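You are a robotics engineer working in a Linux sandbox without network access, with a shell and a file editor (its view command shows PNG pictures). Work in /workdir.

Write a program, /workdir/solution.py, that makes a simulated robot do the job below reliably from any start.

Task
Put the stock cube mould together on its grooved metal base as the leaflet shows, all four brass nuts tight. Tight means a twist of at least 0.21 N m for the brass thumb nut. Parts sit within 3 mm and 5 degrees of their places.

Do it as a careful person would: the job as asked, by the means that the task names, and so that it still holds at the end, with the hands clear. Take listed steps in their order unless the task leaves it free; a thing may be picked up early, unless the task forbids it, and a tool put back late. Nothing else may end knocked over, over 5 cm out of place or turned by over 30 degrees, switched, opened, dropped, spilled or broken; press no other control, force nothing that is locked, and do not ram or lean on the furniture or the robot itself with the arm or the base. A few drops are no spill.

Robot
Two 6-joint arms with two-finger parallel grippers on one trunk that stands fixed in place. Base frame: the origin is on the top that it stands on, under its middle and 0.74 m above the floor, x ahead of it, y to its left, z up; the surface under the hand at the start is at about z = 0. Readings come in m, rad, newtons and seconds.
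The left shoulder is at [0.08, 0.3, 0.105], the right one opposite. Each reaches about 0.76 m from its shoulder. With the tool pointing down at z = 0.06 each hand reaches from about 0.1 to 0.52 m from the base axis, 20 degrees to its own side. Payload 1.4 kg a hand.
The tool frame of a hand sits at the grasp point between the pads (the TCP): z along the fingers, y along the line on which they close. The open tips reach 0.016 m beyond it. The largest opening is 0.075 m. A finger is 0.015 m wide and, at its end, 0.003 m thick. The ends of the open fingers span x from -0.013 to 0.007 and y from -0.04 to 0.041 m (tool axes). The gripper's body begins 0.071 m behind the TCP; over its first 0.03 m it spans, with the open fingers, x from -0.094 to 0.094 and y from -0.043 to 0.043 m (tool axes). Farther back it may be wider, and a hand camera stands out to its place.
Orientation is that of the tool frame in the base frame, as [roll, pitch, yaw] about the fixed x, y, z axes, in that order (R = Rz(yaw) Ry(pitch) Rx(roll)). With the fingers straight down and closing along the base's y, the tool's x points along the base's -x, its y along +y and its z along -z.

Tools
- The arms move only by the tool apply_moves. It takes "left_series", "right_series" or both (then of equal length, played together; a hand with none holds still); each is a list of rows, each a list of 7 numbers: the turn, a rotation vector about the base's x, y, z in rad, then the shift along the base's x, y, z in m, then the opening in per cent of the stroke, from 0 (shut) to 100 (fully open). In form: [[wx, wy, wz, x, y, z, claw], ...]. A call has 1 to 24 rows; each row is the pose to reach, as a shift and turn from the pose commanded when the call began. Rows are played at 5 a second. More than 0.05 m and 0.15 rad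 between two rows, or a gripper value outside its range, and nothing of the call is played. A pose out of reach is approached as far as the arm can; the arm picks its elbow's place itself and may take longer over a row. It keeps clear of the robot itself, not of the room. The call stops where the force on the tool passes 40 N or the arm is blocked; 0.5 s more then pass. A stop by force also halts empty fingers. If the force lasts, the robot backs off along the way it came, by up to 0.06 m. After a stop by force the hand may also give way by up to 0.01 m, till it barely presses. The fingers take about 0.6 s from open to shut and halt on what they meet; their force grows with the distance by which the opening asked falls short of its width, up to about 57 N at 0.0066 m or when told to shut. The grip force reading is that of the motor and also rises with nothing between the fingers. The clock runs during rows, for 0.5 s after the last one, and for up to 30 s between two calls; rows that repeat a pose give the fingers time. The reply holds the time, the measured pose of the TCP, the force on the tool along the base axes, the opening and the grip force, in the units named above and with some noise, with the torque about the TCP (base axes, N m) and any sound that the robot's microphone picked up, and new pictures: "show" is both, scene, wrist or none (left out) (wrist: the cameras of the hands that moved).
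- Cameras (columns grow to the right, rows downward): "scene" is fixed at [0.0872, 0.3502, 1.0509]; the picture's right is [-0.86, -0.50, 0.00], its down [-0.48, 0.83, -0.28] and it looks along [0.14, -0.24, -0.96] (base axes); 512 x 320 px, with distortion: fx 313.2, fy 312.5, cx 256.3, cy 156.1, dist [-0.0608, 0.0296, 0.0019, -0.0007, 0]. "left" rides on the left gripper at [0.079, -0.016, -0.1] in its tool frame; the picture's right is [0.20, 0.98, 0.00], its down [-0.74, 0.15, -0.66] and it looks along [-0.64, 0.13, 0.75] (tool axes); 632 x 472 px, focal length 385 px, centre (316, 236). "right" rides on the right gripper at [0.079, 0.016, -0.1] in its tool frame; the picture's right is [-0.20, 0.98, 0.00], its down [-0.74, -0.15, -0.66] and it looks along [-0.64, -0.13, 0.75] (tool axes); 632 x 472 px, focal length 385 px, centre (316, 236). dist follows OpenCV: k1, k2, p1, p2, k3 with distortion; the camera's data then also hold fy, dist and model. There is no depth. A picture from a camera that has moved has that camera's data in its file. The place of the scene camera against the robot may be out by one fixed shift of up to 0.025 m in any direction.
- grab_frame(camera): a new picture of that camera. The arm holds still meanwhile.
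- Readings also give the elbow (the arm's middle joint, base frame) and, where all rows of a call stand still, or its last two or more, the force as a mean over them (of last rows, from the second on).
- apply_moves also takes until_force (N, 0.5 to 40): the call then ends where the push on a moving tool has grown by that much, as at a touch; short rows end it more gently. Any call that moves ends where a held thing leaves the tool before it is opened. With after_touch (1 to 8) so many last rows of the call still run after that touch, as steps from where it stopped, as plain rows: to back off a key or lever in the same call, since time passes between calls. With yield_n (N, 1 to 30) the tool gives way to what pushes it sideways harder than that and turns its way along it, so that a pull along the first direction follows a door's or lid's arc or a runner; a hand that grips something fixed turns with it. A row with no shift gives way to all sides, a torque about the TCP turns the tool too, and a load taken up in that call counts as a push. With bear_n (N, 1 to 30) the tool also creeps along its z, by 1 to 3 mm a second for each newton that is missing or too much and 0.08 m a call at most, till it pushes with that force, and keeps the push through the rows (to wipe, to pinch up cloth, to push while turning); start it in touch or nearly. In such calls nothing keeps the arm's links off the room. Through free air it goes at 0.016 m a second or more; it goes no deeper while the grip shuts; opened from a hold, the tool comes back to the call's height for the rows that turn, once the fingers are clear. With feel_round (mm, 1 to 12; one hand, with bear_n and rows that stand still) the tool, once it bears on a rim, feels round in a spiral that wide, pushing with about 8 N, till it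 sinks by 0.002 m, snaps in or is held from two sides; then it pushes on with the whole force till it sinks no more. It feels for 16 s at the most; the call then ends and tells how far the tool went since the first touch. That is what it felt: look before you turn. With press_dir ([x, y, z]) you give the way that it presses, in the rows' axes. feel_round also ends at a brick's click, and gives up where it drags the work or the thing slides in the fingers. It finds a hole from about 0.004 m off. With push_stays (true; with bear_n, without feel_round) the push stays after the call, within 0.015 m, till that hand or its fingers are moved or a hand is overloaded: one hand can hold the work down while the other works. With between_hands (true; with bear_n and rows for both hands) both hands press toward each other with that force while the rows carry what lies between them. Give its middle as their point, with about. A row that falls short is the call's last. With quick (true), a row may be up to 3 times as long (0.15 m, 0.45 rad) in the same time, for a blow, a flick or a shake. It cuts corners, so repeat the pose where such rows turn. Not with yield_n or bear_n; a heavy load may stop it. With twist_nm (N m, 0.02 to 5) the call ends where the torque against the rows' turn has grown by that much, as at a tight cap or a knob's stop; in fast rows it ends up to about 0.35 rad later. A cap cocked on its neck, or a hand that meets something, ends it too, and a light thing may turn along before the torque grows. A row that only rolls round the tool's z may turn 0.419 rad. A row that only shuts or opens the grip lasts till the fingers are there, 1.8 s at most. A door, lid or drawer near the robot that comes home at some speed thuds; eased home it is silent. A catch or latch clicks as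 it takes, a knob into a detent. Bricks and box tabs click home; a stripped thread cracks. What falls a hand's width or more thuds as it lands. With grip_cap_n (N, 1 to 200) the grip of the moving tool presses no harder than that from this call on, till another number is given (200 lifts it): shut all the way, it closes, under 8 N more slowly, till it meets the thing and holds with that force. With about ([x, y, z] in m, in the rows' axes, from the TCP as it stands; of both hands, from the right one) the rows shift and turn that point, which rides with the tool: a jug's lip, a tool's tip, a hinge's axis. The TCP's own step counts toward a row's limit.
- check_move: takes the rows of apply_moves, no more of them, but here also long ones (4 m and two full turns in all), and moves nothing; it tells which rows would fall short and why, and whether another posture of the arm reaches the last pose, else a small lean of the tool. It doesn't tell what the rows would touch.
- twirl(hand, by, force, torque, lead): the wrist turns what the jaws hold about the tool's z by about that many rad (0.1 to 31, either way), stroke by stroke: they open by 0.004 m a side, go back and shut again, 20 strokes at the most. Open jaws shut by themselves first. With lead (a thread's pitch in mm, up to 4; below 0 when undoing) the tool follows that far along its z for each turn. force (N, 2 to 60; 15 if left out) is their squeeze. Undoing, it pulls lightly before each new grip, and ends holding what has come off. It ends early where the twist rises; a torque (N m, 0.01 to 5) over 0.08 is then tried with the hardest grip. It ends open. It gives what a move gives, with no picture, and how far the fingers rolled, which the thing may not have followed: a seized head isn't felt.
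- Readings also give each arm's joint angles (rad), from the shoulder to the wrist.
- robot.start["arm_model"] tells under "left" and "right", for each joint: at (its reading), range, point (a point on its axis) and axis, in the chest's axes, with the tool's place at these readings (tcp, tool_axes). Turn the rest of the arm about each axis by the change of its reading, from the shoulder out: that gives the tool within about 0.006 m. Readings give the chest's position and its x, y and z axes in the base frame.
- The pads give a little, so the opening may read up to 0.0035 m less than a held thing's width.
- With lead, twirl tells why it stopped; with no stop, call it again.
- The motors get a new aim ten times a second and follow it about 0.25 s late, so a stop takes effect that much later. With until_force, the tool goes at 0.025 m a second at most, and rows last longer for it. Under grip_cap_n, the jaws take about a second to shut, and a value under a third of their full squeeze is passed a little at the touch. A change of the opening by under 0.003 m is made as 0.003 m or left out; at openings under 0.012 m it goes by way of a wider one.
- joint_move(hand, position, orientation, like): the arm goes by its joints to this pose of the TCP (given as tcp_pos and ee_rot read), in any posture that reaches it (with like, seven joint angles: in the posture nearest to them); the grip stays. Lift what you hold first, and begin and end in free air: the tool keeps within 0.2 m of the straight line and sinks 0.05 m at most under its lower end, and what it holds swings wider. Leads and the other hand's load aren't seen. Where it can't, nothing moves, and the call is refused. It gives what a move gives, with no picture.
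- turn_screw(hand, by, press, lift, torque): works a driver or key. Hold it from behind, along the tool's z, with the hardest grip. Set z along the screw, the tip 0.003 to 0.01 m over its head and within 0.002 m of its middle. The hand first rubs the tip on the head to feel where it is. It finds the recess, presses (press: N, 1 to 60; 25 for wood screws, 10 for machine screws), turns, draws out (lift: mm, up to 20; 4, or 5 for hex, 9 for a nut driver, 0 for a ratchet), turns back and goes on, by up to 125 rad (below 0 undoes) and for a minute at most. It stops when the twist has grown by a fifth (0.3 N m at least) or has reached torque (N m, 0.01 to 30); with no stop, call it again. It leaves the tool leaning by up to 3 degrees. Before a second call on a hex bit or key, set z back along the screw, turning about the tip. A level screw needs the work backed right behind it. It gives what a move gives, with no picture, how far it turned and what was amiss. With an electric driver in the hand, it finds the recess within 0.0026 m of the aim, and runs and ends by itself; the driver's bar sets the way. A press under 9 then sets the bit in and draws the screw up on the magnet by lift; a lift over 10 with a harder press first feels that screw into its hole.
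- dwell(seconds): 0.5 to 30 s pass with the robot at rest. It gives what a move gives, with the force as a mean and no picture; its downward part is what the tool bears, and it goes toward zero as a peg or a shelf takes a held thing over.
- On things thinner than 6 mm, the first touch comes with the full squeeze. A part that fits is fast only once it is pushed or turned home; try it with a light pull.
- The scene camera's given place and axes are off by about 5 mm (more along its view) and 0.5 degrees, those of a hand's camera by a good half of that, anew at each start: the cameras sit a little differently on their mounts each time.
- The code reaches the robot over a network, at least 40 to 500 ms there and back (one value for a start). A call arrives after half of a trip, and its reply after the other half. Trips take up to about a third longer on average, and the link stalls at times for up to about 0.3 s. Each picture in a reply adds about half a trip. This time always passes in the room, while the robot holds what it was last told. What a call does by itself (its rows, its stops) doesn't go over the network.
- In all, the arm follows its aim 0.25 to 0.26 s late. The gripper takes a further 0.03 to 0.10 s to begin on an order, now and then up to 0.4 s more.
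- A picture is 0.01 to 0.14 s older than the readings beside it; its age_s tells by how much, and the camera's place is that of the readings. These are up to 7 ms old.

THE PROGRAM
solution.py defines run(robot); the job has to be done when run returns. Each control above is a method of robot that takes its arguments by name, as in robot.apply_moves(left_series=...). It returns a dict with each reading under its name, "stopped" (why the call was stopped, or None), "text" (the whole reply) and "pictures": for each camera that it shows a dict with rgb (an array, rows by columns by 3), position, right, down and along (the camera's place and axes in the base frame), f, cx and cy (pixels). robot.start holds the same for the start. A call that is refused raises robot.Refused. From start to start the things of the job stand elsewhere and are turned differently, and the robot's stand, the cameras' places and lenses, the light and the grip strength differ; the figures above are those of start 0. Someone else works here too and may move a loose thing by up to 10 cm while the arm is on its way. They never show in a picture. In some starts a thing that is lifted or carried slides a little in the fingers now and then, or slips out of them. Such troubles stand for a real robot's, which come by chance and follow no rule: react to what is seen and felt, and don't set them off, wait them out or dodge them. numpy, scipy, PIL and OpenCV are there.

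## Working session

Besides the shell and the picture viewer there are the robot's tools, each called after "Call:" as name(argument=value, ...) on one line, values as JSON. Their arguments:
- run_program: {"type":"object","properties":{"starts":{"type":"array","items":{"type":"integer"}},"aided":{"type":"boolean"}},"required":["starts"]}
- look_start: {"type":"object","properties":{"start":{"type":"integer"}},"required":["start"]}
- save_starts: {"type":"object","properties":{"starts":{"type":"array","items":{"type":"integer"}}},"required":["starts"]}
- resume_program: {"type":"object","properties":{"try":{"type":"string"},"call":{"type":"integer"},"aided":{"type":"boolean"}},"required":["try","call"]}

Start 0 reads:
clock: 0.0
left_tcp_pos: [0.398, 0.2945, 0.1253]
left_ee_rot: [-3.131, -0.007, -3.138]
left_force: [-0.1, 0.6, -0.1]
left_ft_torque: [-0.03, 0.02, 0.02]
left_opening: 0.075
left_grasp_force: 0.1
left_joint angles: [0.009, 0.44, 0.0, 1.286, 1.422, 1.56, 0.014]
left_elbow: [0.1931, 0.2992, 0.3442]
right_tcp_pos: [0.3982, -0.2947, 0.126]
right_ee_rot: [3.129, -0.031, 3.14]
right_force: [-0.1, 0.5, 0.4]
right_ft_torque: [0.01, 0.02, 0.0]
right_opening: 0.075
right_grasp_force: 0.0
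right_joint angles: [0.009, 0.464, 0.0, 1.251, 1.456, 1.559, 0.01]
right_elbow: [0.198, -0.2989, 0.341]
chest position: [0.0001, -0.0, 0.105]
chest axes: [[1.0, 0.0, 0.0], [0.0, 1.0, 0.0], [0.0, 0.0, 1.0]]
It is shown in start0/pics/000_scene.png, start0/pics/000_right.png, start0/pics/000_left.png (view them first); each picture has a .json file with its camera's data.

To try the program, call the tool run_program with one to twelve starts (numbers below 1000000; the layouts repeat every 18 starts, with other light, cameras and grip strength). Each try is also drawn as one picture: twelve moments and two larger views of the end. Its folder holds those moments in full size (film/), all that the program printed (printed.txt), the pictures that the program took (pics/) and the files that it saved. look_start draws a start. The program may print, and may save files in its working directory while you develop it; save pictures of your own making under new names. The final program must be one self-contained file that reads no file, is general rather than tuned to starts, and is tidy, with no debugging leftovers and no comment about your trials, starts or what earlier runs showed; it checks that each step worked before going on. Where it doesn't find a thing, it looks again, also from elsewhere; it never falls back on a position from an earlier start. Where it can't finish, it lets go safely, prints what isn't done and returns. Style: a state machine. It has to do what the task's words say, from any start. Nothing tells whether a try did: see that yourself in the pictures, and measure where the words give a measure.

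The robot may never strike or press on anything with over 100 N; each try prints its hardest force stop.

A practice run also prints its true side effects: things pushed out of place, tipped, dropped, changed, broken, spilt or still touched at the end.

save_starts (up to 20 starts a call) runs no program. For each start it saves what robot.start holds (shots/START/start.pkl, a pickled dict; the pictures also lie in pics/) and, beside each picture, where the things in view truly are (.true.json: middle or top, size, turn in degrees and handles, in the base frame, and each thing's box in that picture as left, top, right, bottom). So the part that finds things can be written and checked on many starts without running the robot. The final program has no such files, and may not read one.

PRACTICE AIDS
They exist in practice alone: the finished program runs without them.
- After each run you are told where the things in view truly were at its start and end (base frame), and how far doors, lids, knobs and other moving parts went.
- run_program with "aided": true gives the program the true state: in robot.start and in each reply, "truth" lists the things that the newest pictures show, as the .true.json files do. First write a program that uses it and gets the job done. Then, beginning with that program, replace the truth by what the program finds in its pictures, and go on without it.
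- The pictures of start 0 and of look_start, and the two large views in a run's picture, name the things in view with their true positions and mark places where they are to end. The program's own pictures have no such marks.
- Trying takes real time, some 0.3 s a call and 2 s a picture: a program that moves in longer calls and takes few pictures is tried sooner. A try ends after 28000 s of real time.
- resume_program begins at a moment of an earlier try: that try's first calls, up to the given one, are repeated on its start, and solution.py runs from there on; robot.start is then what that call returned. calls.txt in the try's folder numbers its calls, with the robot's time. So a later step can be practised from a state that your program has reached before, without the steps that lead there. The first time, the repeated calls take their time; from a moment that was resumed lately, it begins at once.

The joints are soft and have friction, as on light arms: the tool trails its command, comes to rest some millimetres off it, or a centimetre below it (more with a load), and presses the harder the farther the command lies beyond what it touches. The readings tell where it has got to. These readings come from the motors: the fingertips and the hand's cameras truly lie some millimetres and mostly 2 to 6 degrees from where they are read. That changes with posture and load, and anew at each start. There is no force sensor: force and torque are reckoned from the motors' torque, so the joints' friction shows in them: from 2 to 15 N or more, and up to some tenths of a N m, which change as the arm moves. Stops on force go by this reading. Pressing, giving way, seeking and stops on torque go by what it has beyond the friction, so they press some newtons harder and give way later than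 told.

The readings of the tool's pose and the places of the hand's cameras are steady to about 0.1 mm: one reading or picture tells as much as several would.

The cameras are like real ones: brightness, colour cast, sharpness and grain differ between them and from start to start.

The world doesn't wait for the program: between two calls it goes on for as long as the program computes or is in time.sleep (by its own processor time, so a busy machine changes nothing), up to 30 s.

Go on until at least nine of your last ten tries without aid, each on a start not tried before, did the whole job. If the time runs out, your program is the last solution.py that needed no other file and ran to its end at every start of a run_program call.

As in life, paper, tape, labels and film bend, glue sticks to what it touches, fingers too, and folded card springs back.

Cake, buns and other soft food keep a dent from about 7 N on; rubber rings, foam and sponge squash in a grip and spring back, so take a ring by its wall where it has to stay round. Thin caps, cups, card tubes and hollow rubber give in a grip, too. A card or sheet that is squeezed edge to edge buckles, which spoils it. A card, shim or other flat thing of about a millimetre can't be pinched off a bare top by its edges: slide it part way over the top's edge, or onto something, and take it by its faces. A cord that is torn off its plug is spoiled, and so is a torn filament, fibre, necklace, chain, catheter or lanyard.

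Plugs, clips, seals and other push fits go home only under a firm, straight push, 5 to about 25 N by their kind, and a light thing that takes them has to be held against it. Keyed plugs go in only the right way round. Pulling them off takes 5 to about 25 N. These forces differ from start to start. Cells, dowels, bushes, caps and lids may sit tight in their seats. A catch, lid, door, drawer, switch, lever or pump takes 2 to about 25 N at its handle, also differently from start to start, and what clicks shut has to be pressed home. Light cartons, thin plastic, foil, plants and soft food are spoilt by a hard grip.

```bash
cd /workdir; ls -laR . | head -50; cat start0/pics/*.json; nproc; free -g; python3 -c "import cv2, scipy, numpy; print(cv2.__version__, scipy.__version__, numpy.__version__)"
```

```text
.:
total 16
drwxr-xr-x  4 agent agent 4096 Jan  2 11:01 .
drwxr-xr-x 22 root  root  4096 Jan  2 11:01 ..
drwxr-xr-x  2 agent agent 4096 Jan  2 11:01 pics
drwxr-xr-x  3 agent agent 4096 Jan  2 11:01 start0

./pics:
total 8
drwxr-xr-x 2 agent agent 4096 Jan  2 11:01 .
drwxr-xr-x 4 agent agent 4096 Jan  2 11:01 ..

./start0:
total 12
drwxr-xr-x 3 agent agent 4096 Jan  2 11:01 .
drwxr-xr-x 4 agent agent 4096 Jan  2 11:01 ..
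drwxr-xr-x 2 agent agent 4096 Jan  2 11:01 pics

./start0/pics:
total 892
drwxr-xr-x 2 agent agent   4096 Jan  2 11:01 .
drwxr-xr-x 3 agent agent   4096 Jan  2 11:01 ..
-rw-r--r-- 1 agent agent    195 Jan  1  1970 000_left.json
-rw-r--r-- 1 agent agent 340386 Jan  1  1970 000_left.png
-rw-r--r-- 1 agent agent    197 Jan  1  1970 000_right.json
-rw-r--r-- 1 agent agent 319318 Jan  1  1970 000_right.png
-rw-r--r-- 1 agent agent    277 Jan  1  1970 000_scene.json
-rw-r--r-- 1 agent agent 225286 Jan  1  1970 000_scene.png
{"position": [0.32, 0.2785, 0.2269], "right": [-0.2074, 0.9783, -0.009], "down": [0.7415, 0.1632, 0.6508], "along": [0.638, 0.1282, -0.7593], "f": 385.0, "cx": 316.0, "cy": 236.0, "age_s": 0.038}{"position": [0.322, -0.2802, 0.2279], "right": [0.204, 0.9789, 0.0068], "down": [0.7574, -0.1622, 0.6325], "along": [0.6203, -0.1238, -0.7745], "f": 385.0, "cx": 316.0, "cy": 236.0, "age_s": 0.03}{"position": [0.0872, 0.3502, 1.0509], "right": [-0.8637, -0.5039, 0.0], "down": [-0.484, 0.8295, -0.2788], "along": [0.1405, -0.2408, -0.9604], "f": 313.2, "cx": 256.3, "cy": 156.1, "fy": 312.5, "dist": [-0.0608, 0.0296, 0.0019, -0.0007, 0], "model": "radial", "age_s": 0.023}2
               total        used        free      shared  buff/cache   available
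Mem:               3           0           3           0           0           3
Swap:              0           0           0
4.12.0 1.16.1 2.3.5
```

View /workdir/start0/pics/000_scene.png

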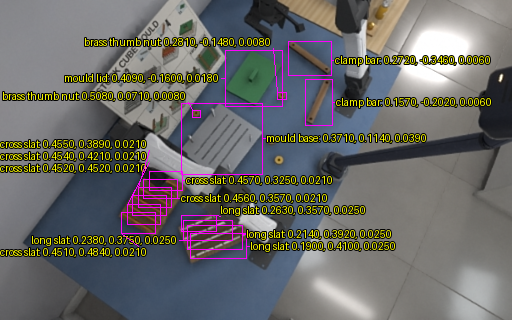

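View /workdir/start0/pics/000_right.png

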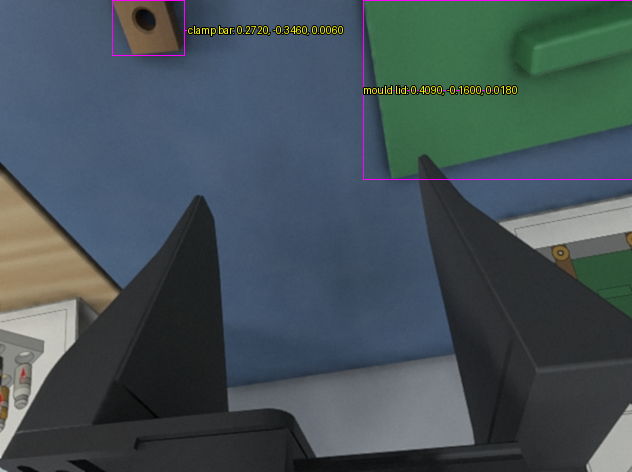

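View /workdir/start0/pics/000_left.png

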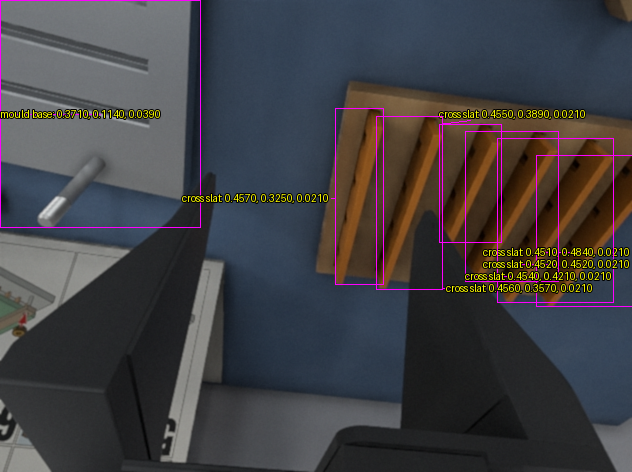

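Call:
save_starts(starts=[0,1,2,3,4,5,6,7,8,9,10,11,12,13,14,15,16,17])

```text
shots/0: start.pkl, pics/000_scene.true.json, pics/000_right.true.json, pics/000_left.true.json
shots/1: start.pkl, pics/000_scene.true.json, pics/000_right.true.json, pics/000_left.true.json
shots/2: start.pkl, pics/000_scene.true.json, pics/000_right.true.json, pics/000_left.true.json
shots/3: start.pkl, pics/000_scene.true.json, pics/000_right.true.json, pics/000_left.true.json
shots/4: start.pkl, pics/000_scene.true.json, pics/000_right.true.json, pics/000_left.true.json
shots/5: start.pkl, pics/000_scene.true.json, pics/000_right.true.json, pics/000_left.true.json
shots/6: start.pkl, pics/000_scene.true.json, pics/000_right.true.json, pics/000_left.true.json
shots/7: start.pkl, pics/000_scene.true.json, pics/000_right.true.json, pics/000_left.true.json
shots/8: start.pkl, pics/000_scene.true.json, pics/000_right.true.json, pics/000_left.true.json
shots/9: start.pkl, pics/000_scene.true.json, pics/000_right.true.json, pics/000_left.true.json
shots/10: start.pkl, pics/000_scene.true.json, pics/000_right.true.json, pics/000_left.true.json
shots/11: start.pkl, pics/000_scene.true.json, pics/000_right.true.json, pics/000_left.true.json
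shots/12: start.pkl, pics/000_scene.true.json, pics/000_right.true.json, pics/000_left.true.json
shots/13: start.pkl, pics/000_scene.true.json, pics/000_right.true.json, pics/000_left.true.json
shots/14: start.pkl, pics/000_scene.true.json, pics/000_right.true.json, pics/000_left.true.json
shots/15: start.pkl, pics/000_scene.true.json, pics/000_right.true.json, pics/000_left.true.json
shots/16: start.pkl, pics/000_scene.true.json, pics/000_right.true.json, pics/000_left.true.json
shots/17: start.pkl, pics/000_scene.true.json, pics/000_right.true.json, pics/000_left.true.json
```

Call:
look_start(start=1)

```text
clock: 0.0
left_tcp_pos: [0.3969, 0.2945, 0.1161]
left_ee_rot: [-3.131, -0.01, -3.139]
left_force: [0.1, 0.3, -0.5]
left_ft_torque: [-0.01, 0.0, -0.02]
left_opening: 0.075
left_grasp_force: 0.1
left_joint angles: [0.01, 0.438, 0.0, 1.326, 1.388, 1.56, 0.012]
left_elbow: [0.192, 0.2991, 0.344]
right_tcp_pos: [0.3973, -0.2937, 0.1216]
right_ee_rot: [3.129, -0.026, 3.14]
right_force: [0.2, 0.1, 0.0]
right_ft_torque: [0.02, 0.02, 0.02]
right_opening: 0.075
right_grasp_force: 0.0
right_joint angles: [0.01, 0.454, 0.0, 1.285, 1.429, 1.557, 0.012]
right_elbow: [0.1959, -0.2989, 0.3418]
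chest position: [-0.0001, -0.0, 0.105]
chest axes: [[1.0, 0.0, 0.0], [0.0, 1.0, 0.0], [0.0, 0.0, 1.0]]
pictures: runs/002_start1/pics/000_scene.png, runs/002_start1/pics/000_right.png, runs/002_start1/pics/000_left.png
```

```bash
cd /workdir; cat shots/0/pics/000_scene.true.json; echo; python3 -c "
import pickle
s=pickle.load(open('shots/0/start.pkl','rb'))
for k,v in s.items():
    if k=='pictures':
        for c,p in v.items(): print(c,{a:(b if a!='rgb' else b.shape) for a,b in p.items()})
    else: print(k,v)
"
```

```text
{"time_s": 0.0, "things": [{"name": "mould base", "centre": [0.371, 0.114, 0.039], "size": [0.22, 0.19, 0.078], "yaw": -95.0, "tilt": 0, "foot_top_z": [0.0, 0.078], "box": [181, 103, 262, 174]}, {"name": "long slat", "centre": [0.19, 0.41, 0.025], "size": [0.18, 0.005, 0.036], "yaw": -126.0, "tilt": 0, "foot_top_z": [0.007, 0.043], "box": [190, 233, 246, 258]}, {"name": "long slat", "centre": [0.214, 0.392, 0.025], "size": [0.18, 0.005, 0.036], "yaw": -126.0, "tilt": 0, "foot_top_z": [0.007, 0.043], "box": [187, 225, 242, 249]}, {"name": "long slat", "centre": [0.238, 0.375, 0.025], "size": [0.18, 0.005, 0.036], "yaw": -126.0, "tilt": 0, "foot_top_z": [0.007, 0.043], "box": [183, 220, 232, 240]}, {"name": "long slat", "centre": [0.263, 0.357, 0.025], "size": [0.18, 0.005, 0.036], "yaw": -126.0, "tilt": 0, "foot_top_z": [0.007, 0.043], "box": [181, 215, 216, 231]}, {"name": "cross slat", "centre": [0.451, 0.484, 0.021], "size": [0.12, 0.005, 0.028], "yaw": 2.0, "tilt": 0, "foot_top_z": [0.007, 0.035], "box": [121, 212, 155, 233]}, {"name": "cross slat", "centre": [0.452, 0.452, 0.021], "size": [0.12, 0.005, 0.028], "yaw": 2.0, "tilt": 0, "foot_top_z": [0.007, 0.035], "box": [127, 204, 160, 224]}, {"name": "cross slat", "centre": [0.454, 0.421, 0.021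], "size": [0.12, 0.005, 0.028], "yaw": 2.0, "tilt": 0, "foot_top_z": [0.007, 0.035], "box": [132, 195, 166, 215]}, {"name": "cross slat", "centre": [0.455, 0.389, 0.021], "size": [0.12, 0.005, 0.028], "yaw": 2.0, "tilt": 0, "foot_top_z": [0.007, 0.035], "box": [138, 187, 171, 207]}, {"name": "cross slat", "centre": [0.456, 0.357, 0.021], "size": [0.12, 0.005, 0.028], "yaw": 2.0, "tilt": 0, "foot_top_z": [0.007, 0.035], "box": [143, 179, 177, 198]}, {"name": "cross slat", "centre": [0.457, 0.325, 0.021], "size": [0.12, 0.005, 0.028], "yaw": 2.0, "tilt": 0, "foot_top_z": [0.007, 0.035], "box": [149, 171, 182, 190]}, {"name": "mould lid", "centre": [0.409, -0.16, 0.018], "size": [0.191, 0.131, 0.035], "yaw": -89.0, "tilt": 0, "foot_top_z": [0.0, 0.035], "box": [225, 50, 282, 106]}, {"name": "clamp bar", "centre": [0.272, -0.346, 0.006], "size": [0.19, 0.024, 0.012], "yaw": -10.0, "tilt": 0, "foot_top_z": [0.0, 0.012], "box": [288, 41, 331, 75]}, {"name": "clamp bar", "centre": [0.157, -0.202, 0.006], "size": [0.19, 0.024, 0.012], "yaw": -84.0, "tilt": 0, "foot_top_z": [0.0, 0.012], "box": [305, 79, 332, 125]}, {"name": "brass thumb nut", "centre": [0.508, 0.071, 0.008], "size": [0.028, 0.028, 0.016], "yaw": -82.0, "tilt": 0, "foot_top_z": [0.0, 0.016], "box": [192, 110, 200, 117]}, {"name": "brass thumb nut", "centre": [0.281, -0.148, 0.008], "size": [0.028, 0.028, 0.016], "yaw": -86.0, "tilt": 0, "foot_top_z": [0.0, 0.016], "box": [277, 92, 286, 99]}]}
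stopped None
text clock: 0.0
left_tcp_pos: [0.398, 0.2945, 0.1253]
left_ee_rot: [-3.131, -0.007, -3.138]
left_force: [-0.1, 0.6, -0.1]
left_ft_torque: [-0.03, 0.02, 0.02]
left_opening: 0.075
left_grasp_force: 0.1
left_joint angles: [0.009, 0.44, 0.0, 1.286, 1.422, 1.56, 0.014]
left_elbow: [0.1931, 0.2992, 0.3442]
right_tcp_pos: [0.3982, -0.2947, 0.126]
right_ee_rot: [3.129, -0.031, 3.14]
right_force: [-0.1, 0.5, 0.4]
right_ft_torque: [0.01, 0.02, 0.0]
right_opening: 0.075
right_grasp_force: 0.0
right_joint angles: [0.009, 0.464, 0.0, 1.251, 1.456, 1.559, 0.01]
right_elbow: [0.198, -0.2989, 0.341]
chest position: [0.0001, -0.0, 0.105]
chest axes: [[1.0, 0.0, 0.0], [0.0, 1.0, 0.0], [0.0, 0.0, 1.0]]
clock 0.0
left_tcp_pos [0.398, 0.2945, 0.1253]
left_ee_rot [-3.131, -0.007, -3.138]
left_force [-0.1, 0.6, -0.1]
left_ft_torque [-0.03, 0.02, 0.02]
left_opening 0.075
left_grasp_force 0.1
left_joint angles [0.009, 0.44, 0.0, 1.286, 1.422, 1.56, 0.014]
left_elbow [0.1931, 0.2992, 0.3442]
right_tcp_pos [0.3982, -0.2947, 0.126]
right_ee_rot [3.129, -0.031, 3.14]
right_force [-0.1, 0.5, 0.4]
right_ft_torque [0.01, 0.02, 0.0]
right_opening 0.075
right_grasp_force 0.0
right_joint angles [0.009, 0.464, 0.0, 1.251, 1.456, 1.559, 0.01]
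right_elbow [0.198, -0.2989, 0.341]
chest position [0.0001, -0.0, 0.105]
chest axes [[1.0, 0.0, 0.0], [0.0, 1.0, 0.0], [0.0, 0.0, 1.0]]
scene {'position': array([0.0872, 0.3502, 1.0509]), 'right': array([-0.8637, -0.5039,  0.    ]), 'down': array([-0.484 ,  0.8295, -0.2788]), 'along': array([ 0.1405, -0.2408, -0.9604]), 'f': 313.2, 'cx': 256.3, 'cy': 156.1, 'fy': 312.5, 'dist': array([-0.0608,  0.0296,  0.0019, -0.0007,  0.    ]), 'model': 'radial', 'age_s': 0.023, 'rgb': (320, 512, 3)}
right {'position': array([ 0.322 , -0.2802,  0.2279]), 'right': array([0.204 , 0.9789, 0.0068]), 'down': array([ 0.7574, -0.1622,  0.6325]), 'along': array([ 0.6203, -0.1238, -0.7745]), 'f': 385.0, 'cx': 316.0, 'cy': 236.0, 'age_s': 0.03, 'rgb': (472, 632, 3)}
left {'position': array([0.32  , 0.2785, 0.2269]), 'right': array([-0.2074,  0.9783, -0.009 ]), 'down': array([0.7415, 0.1632, 0.6508]), 'along': array([ 0.638 ,  0.1282, -0.7593]), 'f': 385.0, 'cx': 316.0, 'cy': 236.0, 'age_s': 0.038, 'rgb': (472, 632, 3)}
arm_model {'left': {'at': [0.00942, 0.44052, 0.0, 1.28561, 1.42244, 1.5598, 0.01326], 'range': [[-2.58309, 3.01942], [-1.53589, 2.05949], [0.0, 0.0], [0.03491, 3.05433], [-1.53589, 1.53589], [0.03491, 3.10669], [-2.05949, 2.05949]], 'point': [[0.06, 0.3, -0.0409], [0.08, 0.2998, 0.0], [0.08, 0.2998, 0.0], [0.1926, 0.2987, 0.2388], [0.4439, 0.2963, 0.2602], [0.4829, 0.296, 0.186], [0.4431, 0.296, 0.1509]], 'axis': [[0.0, 0.0, -1.0], [0.0095, 1.0, 0.0], [0.0, 0.0, 0.0], [0.0095, 1.0, 0.0], [0.0095, 1.0, 0.0], [0.9999, -0.0095, -0.0069], [0.0071, 0.0109, 0.9999]], 'slides': [False, False, False, False, False, False, False], 'tcp': [0.3982, 0.2944, 0.0203], 'tool_axes': [[-1.0, -0.0038, 0.0071], [-0.0039, 0.9999, -0.0109], [-0.0071, -0.0109, -0.9999]]}, 'right': {'at': [0.00838, 0.46478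, 0.0, 1.25158, 1.45613, 1.55806, 0.00977], 'range': [[-2.58309, 3.01942], [-1.53589, 2.05949], [0.0, 0.0], [0.03491, 3.05433], [-1.53589, 1.53589], [0.03491, 3.10669], [-2.05949, 2.05949]], 'point': [[0.06, -0.3, -0.0409], [0.08, -0.2998, 0.0], [0.08, -0.2998, 0.0], [0.1983, -0.2988, 0.236], [0.4494, -0.2967, 0.2598], [0.4866, -0.2964, 0.1847], [0.446, -0.2963, 0.1506]], 'axis': [[0.0, 0.0, 1.0], [-0.0084, 1.0, 0.0], [0.0, 0.0, 0.0], [-0.0084, 1.0, 0.0], [-0.0084, 1.0, 0.0], [-0.9995, -0.0084, 0.031], [-0.0311, 0.0124, -0.9994]], 'slides': [False, False, False, False, False, False, False], 'tcp': [0.398, -0.2946, 0.021], 'tool_axes': [[-0.9995, 0.0015, 0.0311], [0.0018, 0.9999, 0.0124], [-0.0311, 0.0124, -0.9994]]}}
```

View /workdir/runs/002_start1/pics/000_scene.png

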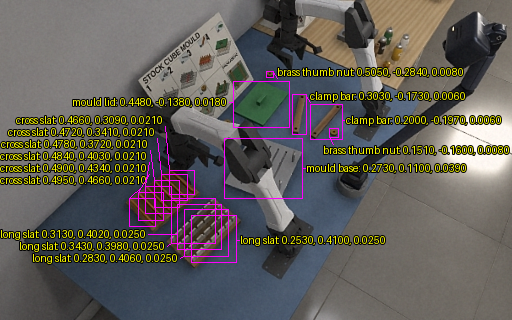

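```bash
cd /workdir; mkdir -p dev; cat > dev/montage.py <<'E'
import cv2, numpy as np, pickle, sys
ims=[]
for i in range(18):
    s=pickle.load(open(f'shots/{i}/start.pkl','rb'))
    im=s['pictures']['scene']['rgb'][:,:,::-1].copy()
    cv2.putText(im,str(i),(5,20),0,0.7,(0,255,255),2)
    ims.append(im)
    p=s['pictures']['scene']; print(i,p['position'],p['along'],p['f'],im.shape)
h=max(i.shape[0] for i in ims); w=max(i.shape[1] for i in ims)
ims=[cv2.copyMakeBorder(i,0,h-i.shape[0],0,w-i.shape[1],0) for i in ims]
for k in range(2):
    cv2.imwrite(f'dev/m{k}.png',np.vstack([np.hstack(ims[k*9+r*3:k*9+r*3+3]) for r in range(3)]))
E
python3 dev/montage.py
```

```text
0 [0.0872 0.3502 1.0509] [ 0.1405 -0.2408 -0.9604] 313.2 (320, 512, 3)
1 [-0.1248  0.7565  1.184 ] [ 0.3224 -0.4736 -0.8196] 410.0 (320, 512, 3)
2 [-0.0965 -0.3795  0.8761] [ 0.3825  0.4068 -0.8296] 334.0 (320, 512, 3)
3 [-0.2664  0.8205  1.5315] [ 0.3312 -0.4533 -0.8276] 410.0 (320, 512, 3)
4 [-0.1288  0.7826  0.9591] [ 0.2883 -0.6568 -0.6967] 410.0 (320, 512, 3)
5 [ 0.0266 -0.32    0.9033] [ 0.2509  0.4814 -0.8398] 278.0 (320, 512, 3)
6 [ 0.0057 -0.3184  1.0689] [ 0.3071  0.1194 -0.9442] 403.1 (320, 512, 3)
7 [-0.2885 -1.1188  1.4591] [ 0.3246  0.5301 -0.7834] 410.0 (320, 512, 3)
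8 [ 0.0816 -0.1738  1.0059] [ 0.1404  0.2241 -0.9644] 376.2 (320, 512, 3)
9 [-0.1837  0.5638  0.7555] [ 0.5336 -0.4819 -0.695 ] 391.3 (320, 512, 3)
10 [0.0769 0.5892 0.6677] [ 0.2681 -0.7067 -0.6547] 331.2 (320, 512, 3)
11 [ 0.0663 -0.35    0.8711] [ 0.2297  0.4412 -0.8675] 363.2 (320, 512, 3)
12 [-0.5169  0.8753  1.2825] [ 0.4823 -0.5    -0.7193] 410.0 (320, 512, 3)
13 [-0.3794 -0.5914  1.0068] [ 0.4884  0.4987 -0.7161] 410.0 (320, 512, 3)
14 [-0.0354 -0.253   0.9177] [ 0.3121  0.4114 -0.8563] 302.8 (320, 512, 3)
15 [-0.0124 -0.3562  0.8485] [ 0.3409  0.4912 -0.8016] 410.0 (320, 512, 3)
16 [-0.0458 -0.4797  1.3601] [ 0.235   0.2781 -0.9314] 410.0 (320, 512, 3)
17 [-0.0497  0.7774  1.1199] [ 0.2253 -0.5816 -0.7816] 410.0 (320, 512, 3)
```

View /workdir/dev/m0.png

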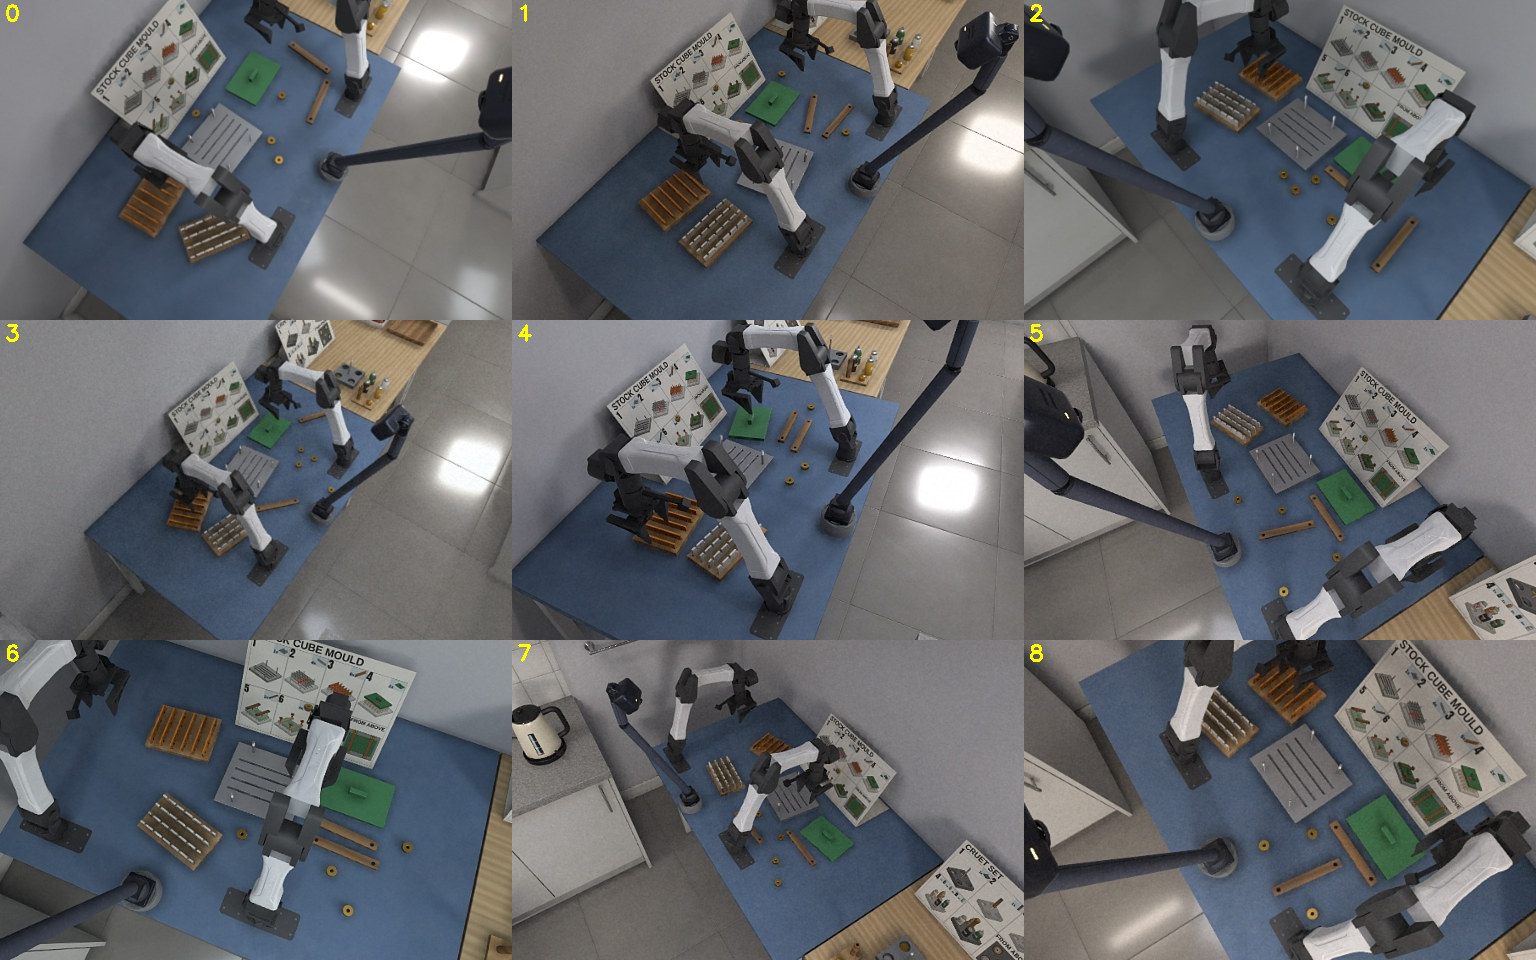

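View /workdir/dev/m1.png

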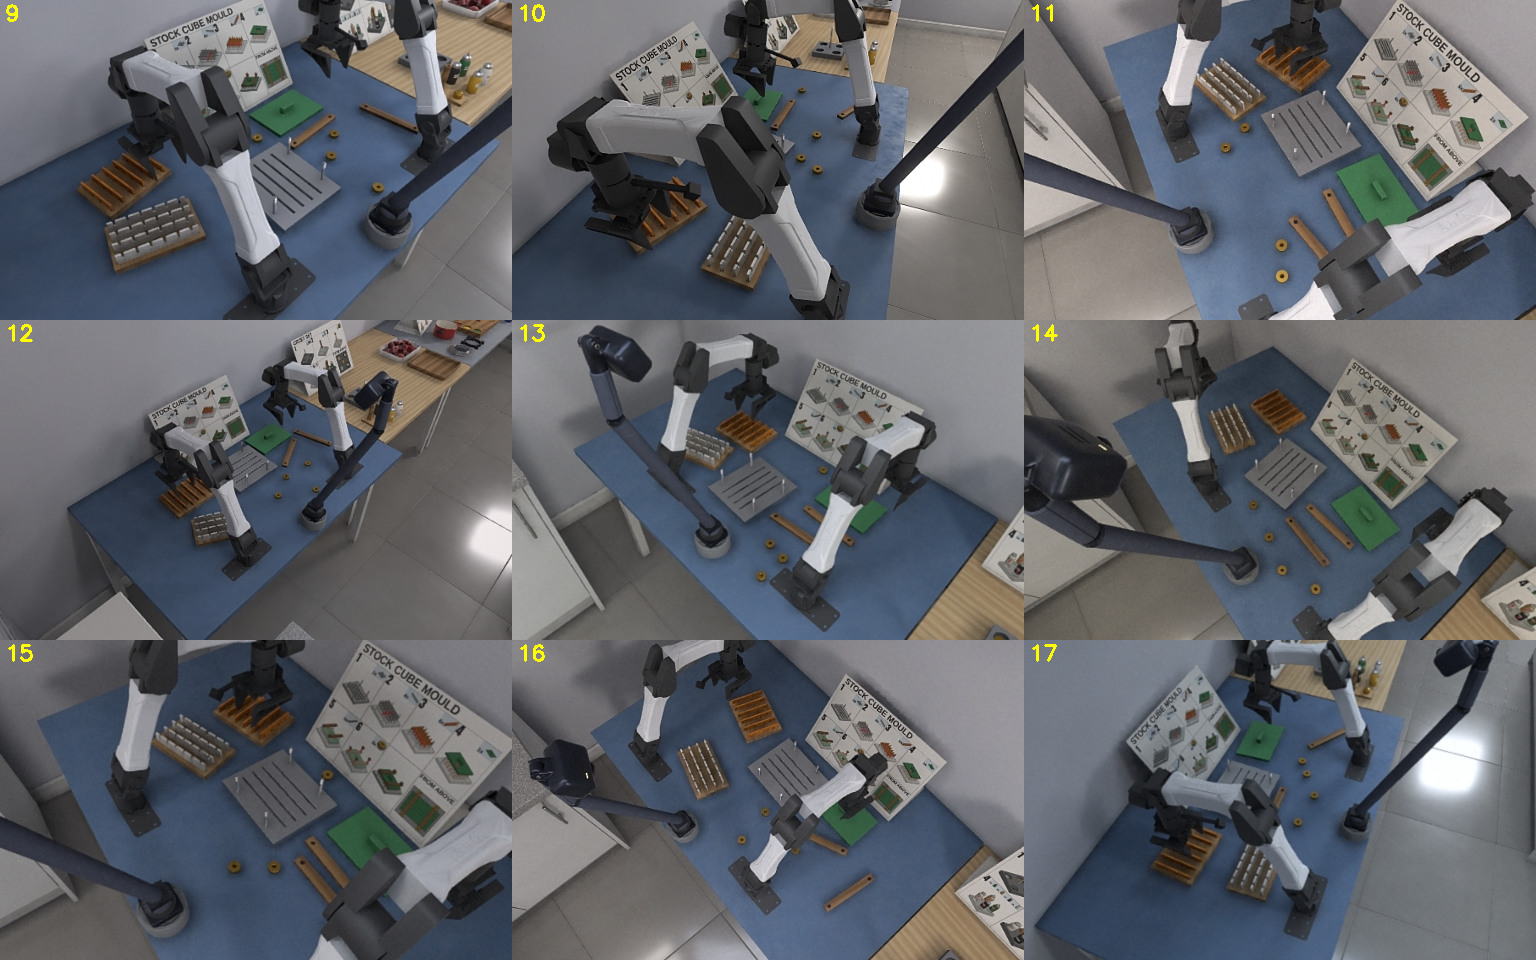

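```bash
cd /workdir; cat > dev/truths.py <<'E'
import json, pickle, numpy as np
for i in range(18):
    s=pickle.load(open(f'shots/{i}/start.pkl','rb'))
    th=[]
    for c in ['scene','left','right']:
        for t in json.load(open(f'shots/{i}/pics/000_{c}.true.json'))['things']:
            if not any(t['name']==u['name'] and t['centre']==u['centre'] for u in th): th.append(t)
    print('--',i,'L',s['left_tcp_pos'],'R',s['right_tcp_pos'])
    d={}
    for t in th: d.setdefault(t['name'],[]).append((t['centre'][0],t['centre'][1],t['yaw']))
    for k,v in d.items():
        if 'slat' in k: print('  ',k,len(v),v[0],v[-1])
        else: print('  ',k,v)
E
python3 dev/truths.py
```

```text
-- 0 L [0.398, 0.2945, 0.1253] R [0.3982, -0.2947, 0.126]
   mould base [(0.371, 0.114, -95.0)]
   long slat 4 (0.19, 0.41, -126.0) (0.263, 0.357, -126.0)
   cross slat 6 (0.451, 0.484, 2.0) (0.457, 0.325, 2.0)
   mould lid [(0.409, -0.16, -89.0)]
   clamp bar [(0.272, -0.346, -10.0), (0.157, -0.202, -84.0)]
   brass thumb nut [(0.508, 0.071, -82.0), (0.281, -0.148, -86.0)]
-- 1 L [0.3969, 0.2945, 0.1161] R [0.3973, -0.2937, 0.1216]
   mould base [(0.273, 0.11, -80.0)]
   long slat 4 (0.253, 0.41, -97.0) (0.343, 0.398, -97.0)
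   cross slat 6 (0.495, 0.466, -10.0) (0.466, 0.309, -10.0)
   mould lid [(0.448, -0.138, -88.0)]
   clamp bar [(0.303, -0.173, -68.0), (0.2, -0.197, 87.0)]
   brass thumb nut [(0.151, -0.16, -172.0), (0.505, -0.284, 36.0)]
-- 2 L [0.3938, 0.2944, 0.1197] R [0.3974, -0.2946, 0.1206]
   mould base [(0.382, 0.056, -89.0)]
   long slat 4 (0.234, 0.298, -80.0) (0.323, 0.314, -80.0)
   cross slat 6 (0.476, 0.392, 5.0) (0.489, 0.234, 5.0)
   mould lid [(0.444, -0.179, -92.0)]
   clamp bar [(0.346, -0.185, -90.0), (0.305, -0.371, 3.0)]
   brass thumb nut [(0.235, -0.019, -177.0), (0.29, -0.096, -164.0)]
-- 3 L [0.3981, 0.2948, 0.1155] R [0.3981, -0.2949, 0.1204]
   mould base [(0.374, 0.001, 97.0)]
   long slat 4 (0.216, 0.298, -105.0) (0.303, 0.275, -105.0)
   cross slat 6 (0.429, 0.376, 24.0) (0.493, 0.23, 24.0)
   mould lid [(0.44, -0.253, -88.0)]
   clamp bar [(0.177, 0.07, -130.0), (0.305, -0.466, 58.0)]
   brass thumb nut [(0.028, -0.128, 74.0), (0.215, -0.159, -175.0)]
-- 4 L [0.3968, 0.2946, 0.1162] R [0.3984, -0.2941, 0.1202]
   mould base [(0.381, -0.075, -96.0)]
   long slat 4 (0.21, 0.207, -103.0) (0.297, 0.187, -103.0)
   cross slat 6 (0.434, 0.276, 4.0) (0.444, 0.117, 4.0)
   mould lid [(0.436, -0.331, -75.0)]
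   clamp bar [(0.237, -0.338, -87.0), (0.3, -0.368, -85.0)]
   brass thumb nut [(0.168, -0.183, 141.0), (0.188, -0.097, 27.0)]
-- 5 L [0.1894, 0.6308, 0.1118] R [0.3977, -0.2945, 0.1202]
   mould base [(0.326, 0.222, -88.0)]
   long slat 4 (0.202, 0.47, -66.0) (0.284, 0.506, -66.0)
   cross slat 6 (0.445, 0.574, 15.0) (0.487, 0.42, 15.0)
   mould lid [(0.456, -0.008, -90.0)]
   clamp bar [(0.351, -0.047, -89.0), (0.208, -0.026, 166.0)]
   brass thumb nut [(0.226, 0.044, -119.0), (0.107, 0.153, -117.0)]
-- 6 L [0.3967, 0.2952, 0.1187] R [0.3953, -0.2947, 0.124]
   mould base [(0.388, -0.183, -89.0)]
   long slat 4 (0.138, -0.01, -106.0) (0.225, -0.035, -106.0)
   cross slat 6 (0.447, 0.17, 5.0) (0.461, 0.012, 5.0)
   mould lid [(0.453, -0.435, -90.0)]
   clamp bar [(0.338, -0.435, -94.0), (0.288, -0.452, -92.0)]
   brass thumb nut [(0.232, -0.182, -122.0), (0.226, -0.435, -44.0)]
-- 7 L [0.397, 0.2944, 0.1233] R [0.3979, -0.2945, 0.1202]
   mould base [(0.39, -0.193, -97.0)]
   long slat 4 (0.16, 0.068, -97.0) (0.25, 0.058, -97.0)
   cross slat 5 (0.465, 0.166, 17.0) (0.502, 0.045, 17.0)
   mould lid [(0.402, -0.46, -81.0)]
   clamp bar [(0.154, -0.241, -86.0), (0.285, -0.441, -90.0)]
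   brass thumb nut [(0.224, -0.207, 120.0), (0.163, -0.44, -103.0), (0.118, -0.527, 44.0)]
-- 8 L [0.3988, 0.2943, 0.1141] R [0.3988, -0.2947, 0.1194]
   mould base [(0.307, 0.084, -87.0)]
   long slat 4 (0.155, 0.33, -78.0) (0.243, 0.348, -78.0)
   cross slat 6 (0.4, 0.402, 11.0) (0.43, 0.246, 11.0)
   mould lid [(0.403, -0.185, -90.0)]
   clamp bar [(0.303, -0.174, -90.0), (0.168, -0.162, -9.0)]
   brass thumb nut [(0.239, -0.076, -1.0), (0.129, -0.245, -67.0)]
-- 9 L [0.3974, 0.2945, 0.1149] R [0.3983, -0.2945, 0.1199]
   mould base [(0.253, 0.079, 178.0)]
   long slat 4 (0.299, 0.403, -107.0) (0.385, 0.377, -107.0)
   cross slat 6 (0.518, 0.441, 10.0) (0.544, 0.284, 10.0)
   mould lid [(0.451, -0.141, -89.0)]
   clamp bar [(0.34, -0.134, -87.0), (0.223, -0.345, 8.0)]
   brass thumb nut [(0.42, 0.009, -2.0), (0.234, -0.088, 134.0)]
-- 10 L [0.3972, 0.294, 0.1272] R [0.3983, -0.2952, 0.1268]
   mould base [(0.381, -0.094, -103.0)]
   long slat 4 (0.22, 0.188, -92.0) (0.31, 0.186, -92.0)
   cross slat 6 (0.534, 0.257, -26.0) (0.464, 0.114, -26.0)
   mould lid [(0.46, -0.367, -88.0)]
   clamp bar [(0.352, -0.336, -91.0), (0.125, -0.471, -116.0)]
   brass thumb nut [(0.337, -0.509, -134.0), (0.23, -0.129, 83.0)]
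-- 11 L [0.3978, 0.2943, 0.115] R [0.3984, -0.2944, 0.1198]
   mould base [(0.386, 0.122, -89.0)]
   long slat 4 (0.205, 0.352, -74.0) (0.291, 0.376, -74.0)
   cross slat 6 (0.439, 0.445, 20.0) (0.494, 0.296, 20.0)
   mould lid [(0.448, -0.116, -92.0)]
   clamp bar [(0.334, -0.145, -93.0), (0.246, -0.168, -79.0)]
   brass thumb nut [(0.161, 0.18, 160.0), (0.233, 0.215, -111.0)]
-- 12 L [0.3984, 0.2945, 0.1156] R [0.3982, -0.2951, 0.121]
   mould base [(0.388, -0.01, 88.0)]
   long slat 4 (0.19, 0.301, -120.0) (0.268, 0.256, -120.0)
   cross slat 6 (0.443, 0.343, -1.0) (0.439, 0.184, -1.0)
   mould lid [(0.453, -0.235, -90.0)]
   clamp bar [(0.319, -0.23, -63.0), (0.309, -0.385, 13.0)]
   brass thumb nut [(0.225, -0.098, -10.0), (0.087, -0.129, -176.0)]
-- 13 L [0.3985, 0.2944, 0.1151] R [0.3987, -0.2945, 0.1201]
   mould base [(0.226, 0.073, -4.0)]
   long slat 4 (0.183, 0.331, -74.0) (0.269, 0.355, -74.0)
   cross slat 6 (0.404, 0.383, 3.0) (0.412, 0.224, 3.0)
   mould lid [(0.401, -0.191, -91.0)]
   clamp bar [(0.289, -0.193, -92.0), (0.204, -0.14, -86.0)]
   brass thumb nut [(0.021, -0.178, 179.0), (0.454, -0.033, 136.0)]
-- 14 L [0.1897, 0.6307, 0.1138] R [0.3973, -0.2952, 0.1215]
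   mould base [(0.302, 0.179, 10.0)]
   long slat 4 (0.213, 0.473, -103.0) (0.3, 0.452, -103.0)
   cross slat 6 (0.451, 0.506, 0.0) (0.452, 0.347, 0.0)
   mould lid [(0.403, -0.104, -95.0)]
   clamp bar [(0.291, -0.058, -85.0), (0.203, -0.053, -90.0)]
   brass thumb nut [(0.14, 0.145, -6.0), (0.116, 0.025, -105.0)]
-- 15 L [0.3969, 0.2955, 0.1261] R [0.3964, -0.2952, 0.1287]
   mould base [(0.368, 0.11, -90.0)]
   long slat 4 (0.231, 0.359, -74.0) (0.317, 0.384, -74.0)
   cross slat 6 (0.46, 0.457, 13.0) (0.495, 0.302, 13.0)
   mould lid [(0.461, -0.136, 90.0)]
   clamp bar [(0.349, -0.125, -92.0), (0.302, -0.15, -90.0)]
   brass thumb nut [(0.508, 0.089, 10.0), (0.173, 0.005, -64.0)]
-- 16 L [0.3994, 0.2941, 0.1197] R [0.398, -0.295, 0.1202]
   mould base [(0.397, -0.079, -92.0)]
   long slat 4 (0.137, 0.146, -106.0) (0.224, 0.122, -106.0)
   cross slat 6 (0.489, 0.263, -17.0) (0.441, 0.111, -17.0)
   mould lid [(0.451, -0.315, -90.0)]
   clamp bar [(0.322, -0.331, -66.0), (0.276, -0.516, -7.0)]
   brass thumb nut [(0.236, -0.301, -68.0), (0.246, -0.135, -166.0)]
-- 17 L [0.3976, 0.2941, 0.1274] R [0.3966, -0.2953, 0.1221]
   mould base [(0.399, -0.004, -91.0)]
   long slat 4 (0.191, 0.238, -87.0) (0.281, 0.242, -87.0)
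   cross slat 6 (0.462, 0.353, -3.0) (0.454, 0.194, -3.0)
   mould lid [(0.44, -0.262, -86.0)]
   clamp bar [(0.201, -0.369, -125.0), (0.272, 0.023, -89.0)]
   brass thumb nut [(0.177, 0.05, 85.0), (0.164, -0.075, 24.0)]
```

```bash
cd /workdir; cat > solution.py <<'E'
import numpy as np, os, time
from scipy.spatial.transform import Rotation as Rot

def down(yaw=0.0, pitch=0.0):
    return (Rot.from_euler('z', yaw)*Rot.from_euler('y', -pitch)).as_matrix() @ np.diag([-1.,1,-1])

def run(robot):
    print(os.getcwd(), os.listdir('.'), [m for m in dir(robot) if not m.startswith('_')])
    print(robot.start.get('truth'))
    def jm(h,p,R):
        try:
            r=robot.joint_move(hand=h,position=list(map(float,p)),orientation=Rot.from_matrix(R).as_euler('xyz').tolist())
            print(r['text'])
        except robot.Refused as e:
            print('refused',e)
    def pic(c):
        r=robot.grab_frame(camera=c); print(r['text']); print({k:v for k,v in r.items() if k not in('pictures','text')})
    jm('right',[0.36,-0.12,0.25],down(0.5,0.9)); pic('right')
    jm('right',[0.42,-0.05,0.25],down(0.5,0.9)); pic('right')
    jm('right',[0.42,-0.15,0.22],down(0.2,0.9)); pic('right')
    jm('right',[0.30,-0.25,0.18],down(0.2,0.0)); pic('right')
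    jm('left',[0.40,0.17,0.25],down(-0.3,0.9)); pic('left')
    jm('left',[0.42,0.12,0.15],down(0,0.0)); pic('left')
    jm('left',[0.36,0.12,0.12],down(0,0.0)); pic('left')
    jm('left',[0.25,0.38,0.10],down(-0.6,0.0)); pic('left')
    jm('left',[0.22,0.38,0.10],down(0.9,0.0)); pic('left')
    jm('left',[0.45,0.36,0.08],down(1.5,0.0)); pic('left')
    pic('scene')
E
```

```text
(no output)
```

Call:
run_program(starts=[0], aided=true)

```text
start 0: the program ran to its end; ended at 12 s after 21 calls; force stops 0; side effects: none; picture: runs/003_start0/film.png
truly, at the start (base frame, m): mould base middle [0.371, 0.114, 0.039], turned -95.0 degrees; long slat middle [0.19, 0.41, 0.025], turned -126.0 degrees; long slat middle [0.214, 0.392, 0.025], turned -126.0 degrees; long slat middle [0.238, 0.375, 0.025], turned -126.0 degrees; long slat middle [0.263, 0.357, 0.025], turned -126.0 degrees; cross slat middle [0.451, 0.484, 0.021], turned 2.0 degrees; cross slat middle [0.452, 0.452, 0.021], turned 2.0 degrees; cross slat middle [0.454, 0.421, 0.021], turned 2.0 degrees; cross slat middle [0.455, 0.389, 0.021], turned 2.0 degrees; cross slat middle [0.456, 0.357, 0.021], turned 2.0 degrees; cross slat middle [0.457, 0.325, 0.021], turned 2.0 degrees; mould lid middle [0.409, -0.16, 0.018], turned -89.0 degrees; clamp bar middle [0.272, -0.346, 0.006], turned -10.0 degrees; clamp bar middle [0.157, -0.202, 0.006], turned -84.0 degrees; brass thumb nut middle [0.508, 0.071, 0.008], turned -82.0 degrees; brass thumb nut middle [0.281, -0.148, 0.008], turned -86.0 degrees
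truly, at the end (base frame, m): mould base middle [0.371, 0.114, 0.039], turned -95.0 degrees; long slat middle [0.19, 0.41, 0.025], turned -126.0 degrees; long slat middle [0.214, 0.392, 0.025], turned -126.0 degrees; long slat middle [0.238, 0.375, 0.025], turned -126.0 degrees; long slat middle [0.263, 0.357, 0.025], turned -126.0 degrees; cross slat middle [0.451, 0.484, 0.021], turned 2.0 degrees; cross slat middle [0.452, 0.452, 0.021], turned 2.0 degrees; cross slat middle [0.454, 0.421, 0.021], turned 2.0 degrees; cross slat middle [0.455, 0.389, 0.021], turned 2.0 degrees; cross slat middle [0.456, 0.357, 0.021], turned 2.0 degrees; cross slat middle [0.457, 0.325, 0.021], turned 2.0 degrees; mould lid middle [0.409, -0.16, 0.018], turned -89.0 degrees; clamp bar middle [0.272, -0.346, 0.006], turned -10.0 degrees; clamp bar middle [0.157, -0.202, 0.006], turned -84.0 degrees; brass thumb nut middle [0.508, 0.071, 0.008], turned -82.0 degrees; brass thumb nut middle [0.281, -0.148, 0.008], turned -86.0 degrees
82.0, 'tilt': 0, 'foot_top_z': [0.0, 0.016]}, {'name': 'brass thumb nut', 'centre': [0.281, -0.148, 0.008], 'size': [0.028, 0.028, 0.016], 'yaw': -86.0, 'tilt': 0, 'foot_top_z': [0.0, 0.016]}]}
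taken
{'stopped': None, 'taken': '', 'truth': [{'name': 'mould base', 'centre': [0.371, 0.114, 0.039], 'size': [0.22, 0.19, 0.078], 'yaw': -95.0, 'tilt': 0, 'foot_top_z': [0.0, 0.078]}, {'name': 'long slat', 'centre': [0.19, 0.41, 0.025], 'size': [0.18, 0.005, 0.036], 'yaw': -126.0, 'tilt': 0, 'foot_top_z': [0.007, 0.043]}, {'name': 'long slat', 'centre': [0.214, 0.392, 0.025], 'size': [0.18, 0.005, 0.036], 'yaw': -126.0, 'tilt': 0, 'foot_top_z': [0.007, 0.043]}, {'name': 'long slat', 'centre': [0.238, 0.375, 0.025], 'size': [0.18, 0.005, 0.036], 'yaw': -126.0, 'tilt': 0, 'foot_top_z': [0.007, 0.043]}, {'name': 'long slat', 'centre': [0.263, 0.357, 0.025], 'size': [0.18, 0.005, 0.036], 'yaw': -126.0, 'tilt': 0, 'foot_top_z': [0.007, 0.043]}, {'name': 'cross slat', 'centre': [0.451, 0.484, 0.021], 'size': [0.12, 0.005, 0.028], 'yaw': 2.0, 'tilt': 0, 'foot_top_z': [0.007, 0.035]}, {'name': 'cross slat', 'centre': [0.452, 0.452, 0.021], 'size': [0.12, 0.005, 0.028], 'yaw': 2.0, 'tilt': 0, 'foot_top_z': [0.007, 0.035]}, {'name': 'cross slat', 'centre': [0.454, 0.421, 0.021], 'size': [0.12, 0.005, 0.028], 'yaw': 2.0, 'tilt': 0, 'foot_top_z': [0.007, 0.035]}, {'name': 'cross slat', 'centre': [0.455, 0.389, 0.021], 'size': [0.12, 0.005, 0.028], 'yaw': 2.0, 'tilt': 0, 'foot_top_z': [0.007, 0.035]}, {'name': 'cross slat', 'centre': [0.456, 0.357, 0.021], 'size': [0.12, 0.005, 0.028], 'yaw': 2.0, 'tilt': 0, 'foot_top_z': [0.007, 0.035]}, {'name': 'cross slat', 'centre': [0.457, 0.325, 0.021], 'size': [0.12, 0.005, 0.028], 'yaw': 2.0, 'tilt': 0, 'foot_top_z': [0.007, 0.035]}, {'name': 'mould lid', 'centre': [0.409, -0.16, 0.018], 'size': [0.191, 0.131, 0.035], 'yaw': -89.0, 'tilt': 0, 'foot_top_z': [0.0, 0.035]}, {'name': 'clamp bar', 'centre': [0.272, -0.346, 0.006], 'size': [0.19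, 0.024, 0.012], 'yaw': -10.0, 'tilt': 0, 'foot_top_z': [0.0, 0.012]}, {'name': 'clamp bar', 'centre': [0.157, -0.202, 0.006], 'size': [0.19, 0.024, 0.012], 'yaw': -84.0, 'tilt': 0, 'foot_top_z': [0.0, 0.012]}, {'name': 'brass thumb nut', 'centre': [0.508, 0.071, 0.008], 'size': [0.028, 0.028, 0.016], 'yaw': -82.0, 'tilt': 0, 'foot_top_z': [0.0, 0.016]}, {'name': 'brass thumb nut', 'centre': [0.281, -0.148, 0.008], 'size': [0.028, 0.028, 0.016], 'yaw': -86.0, 'tilt': 0, 'foot_top_z': [0.0, 0.016]}]}
```

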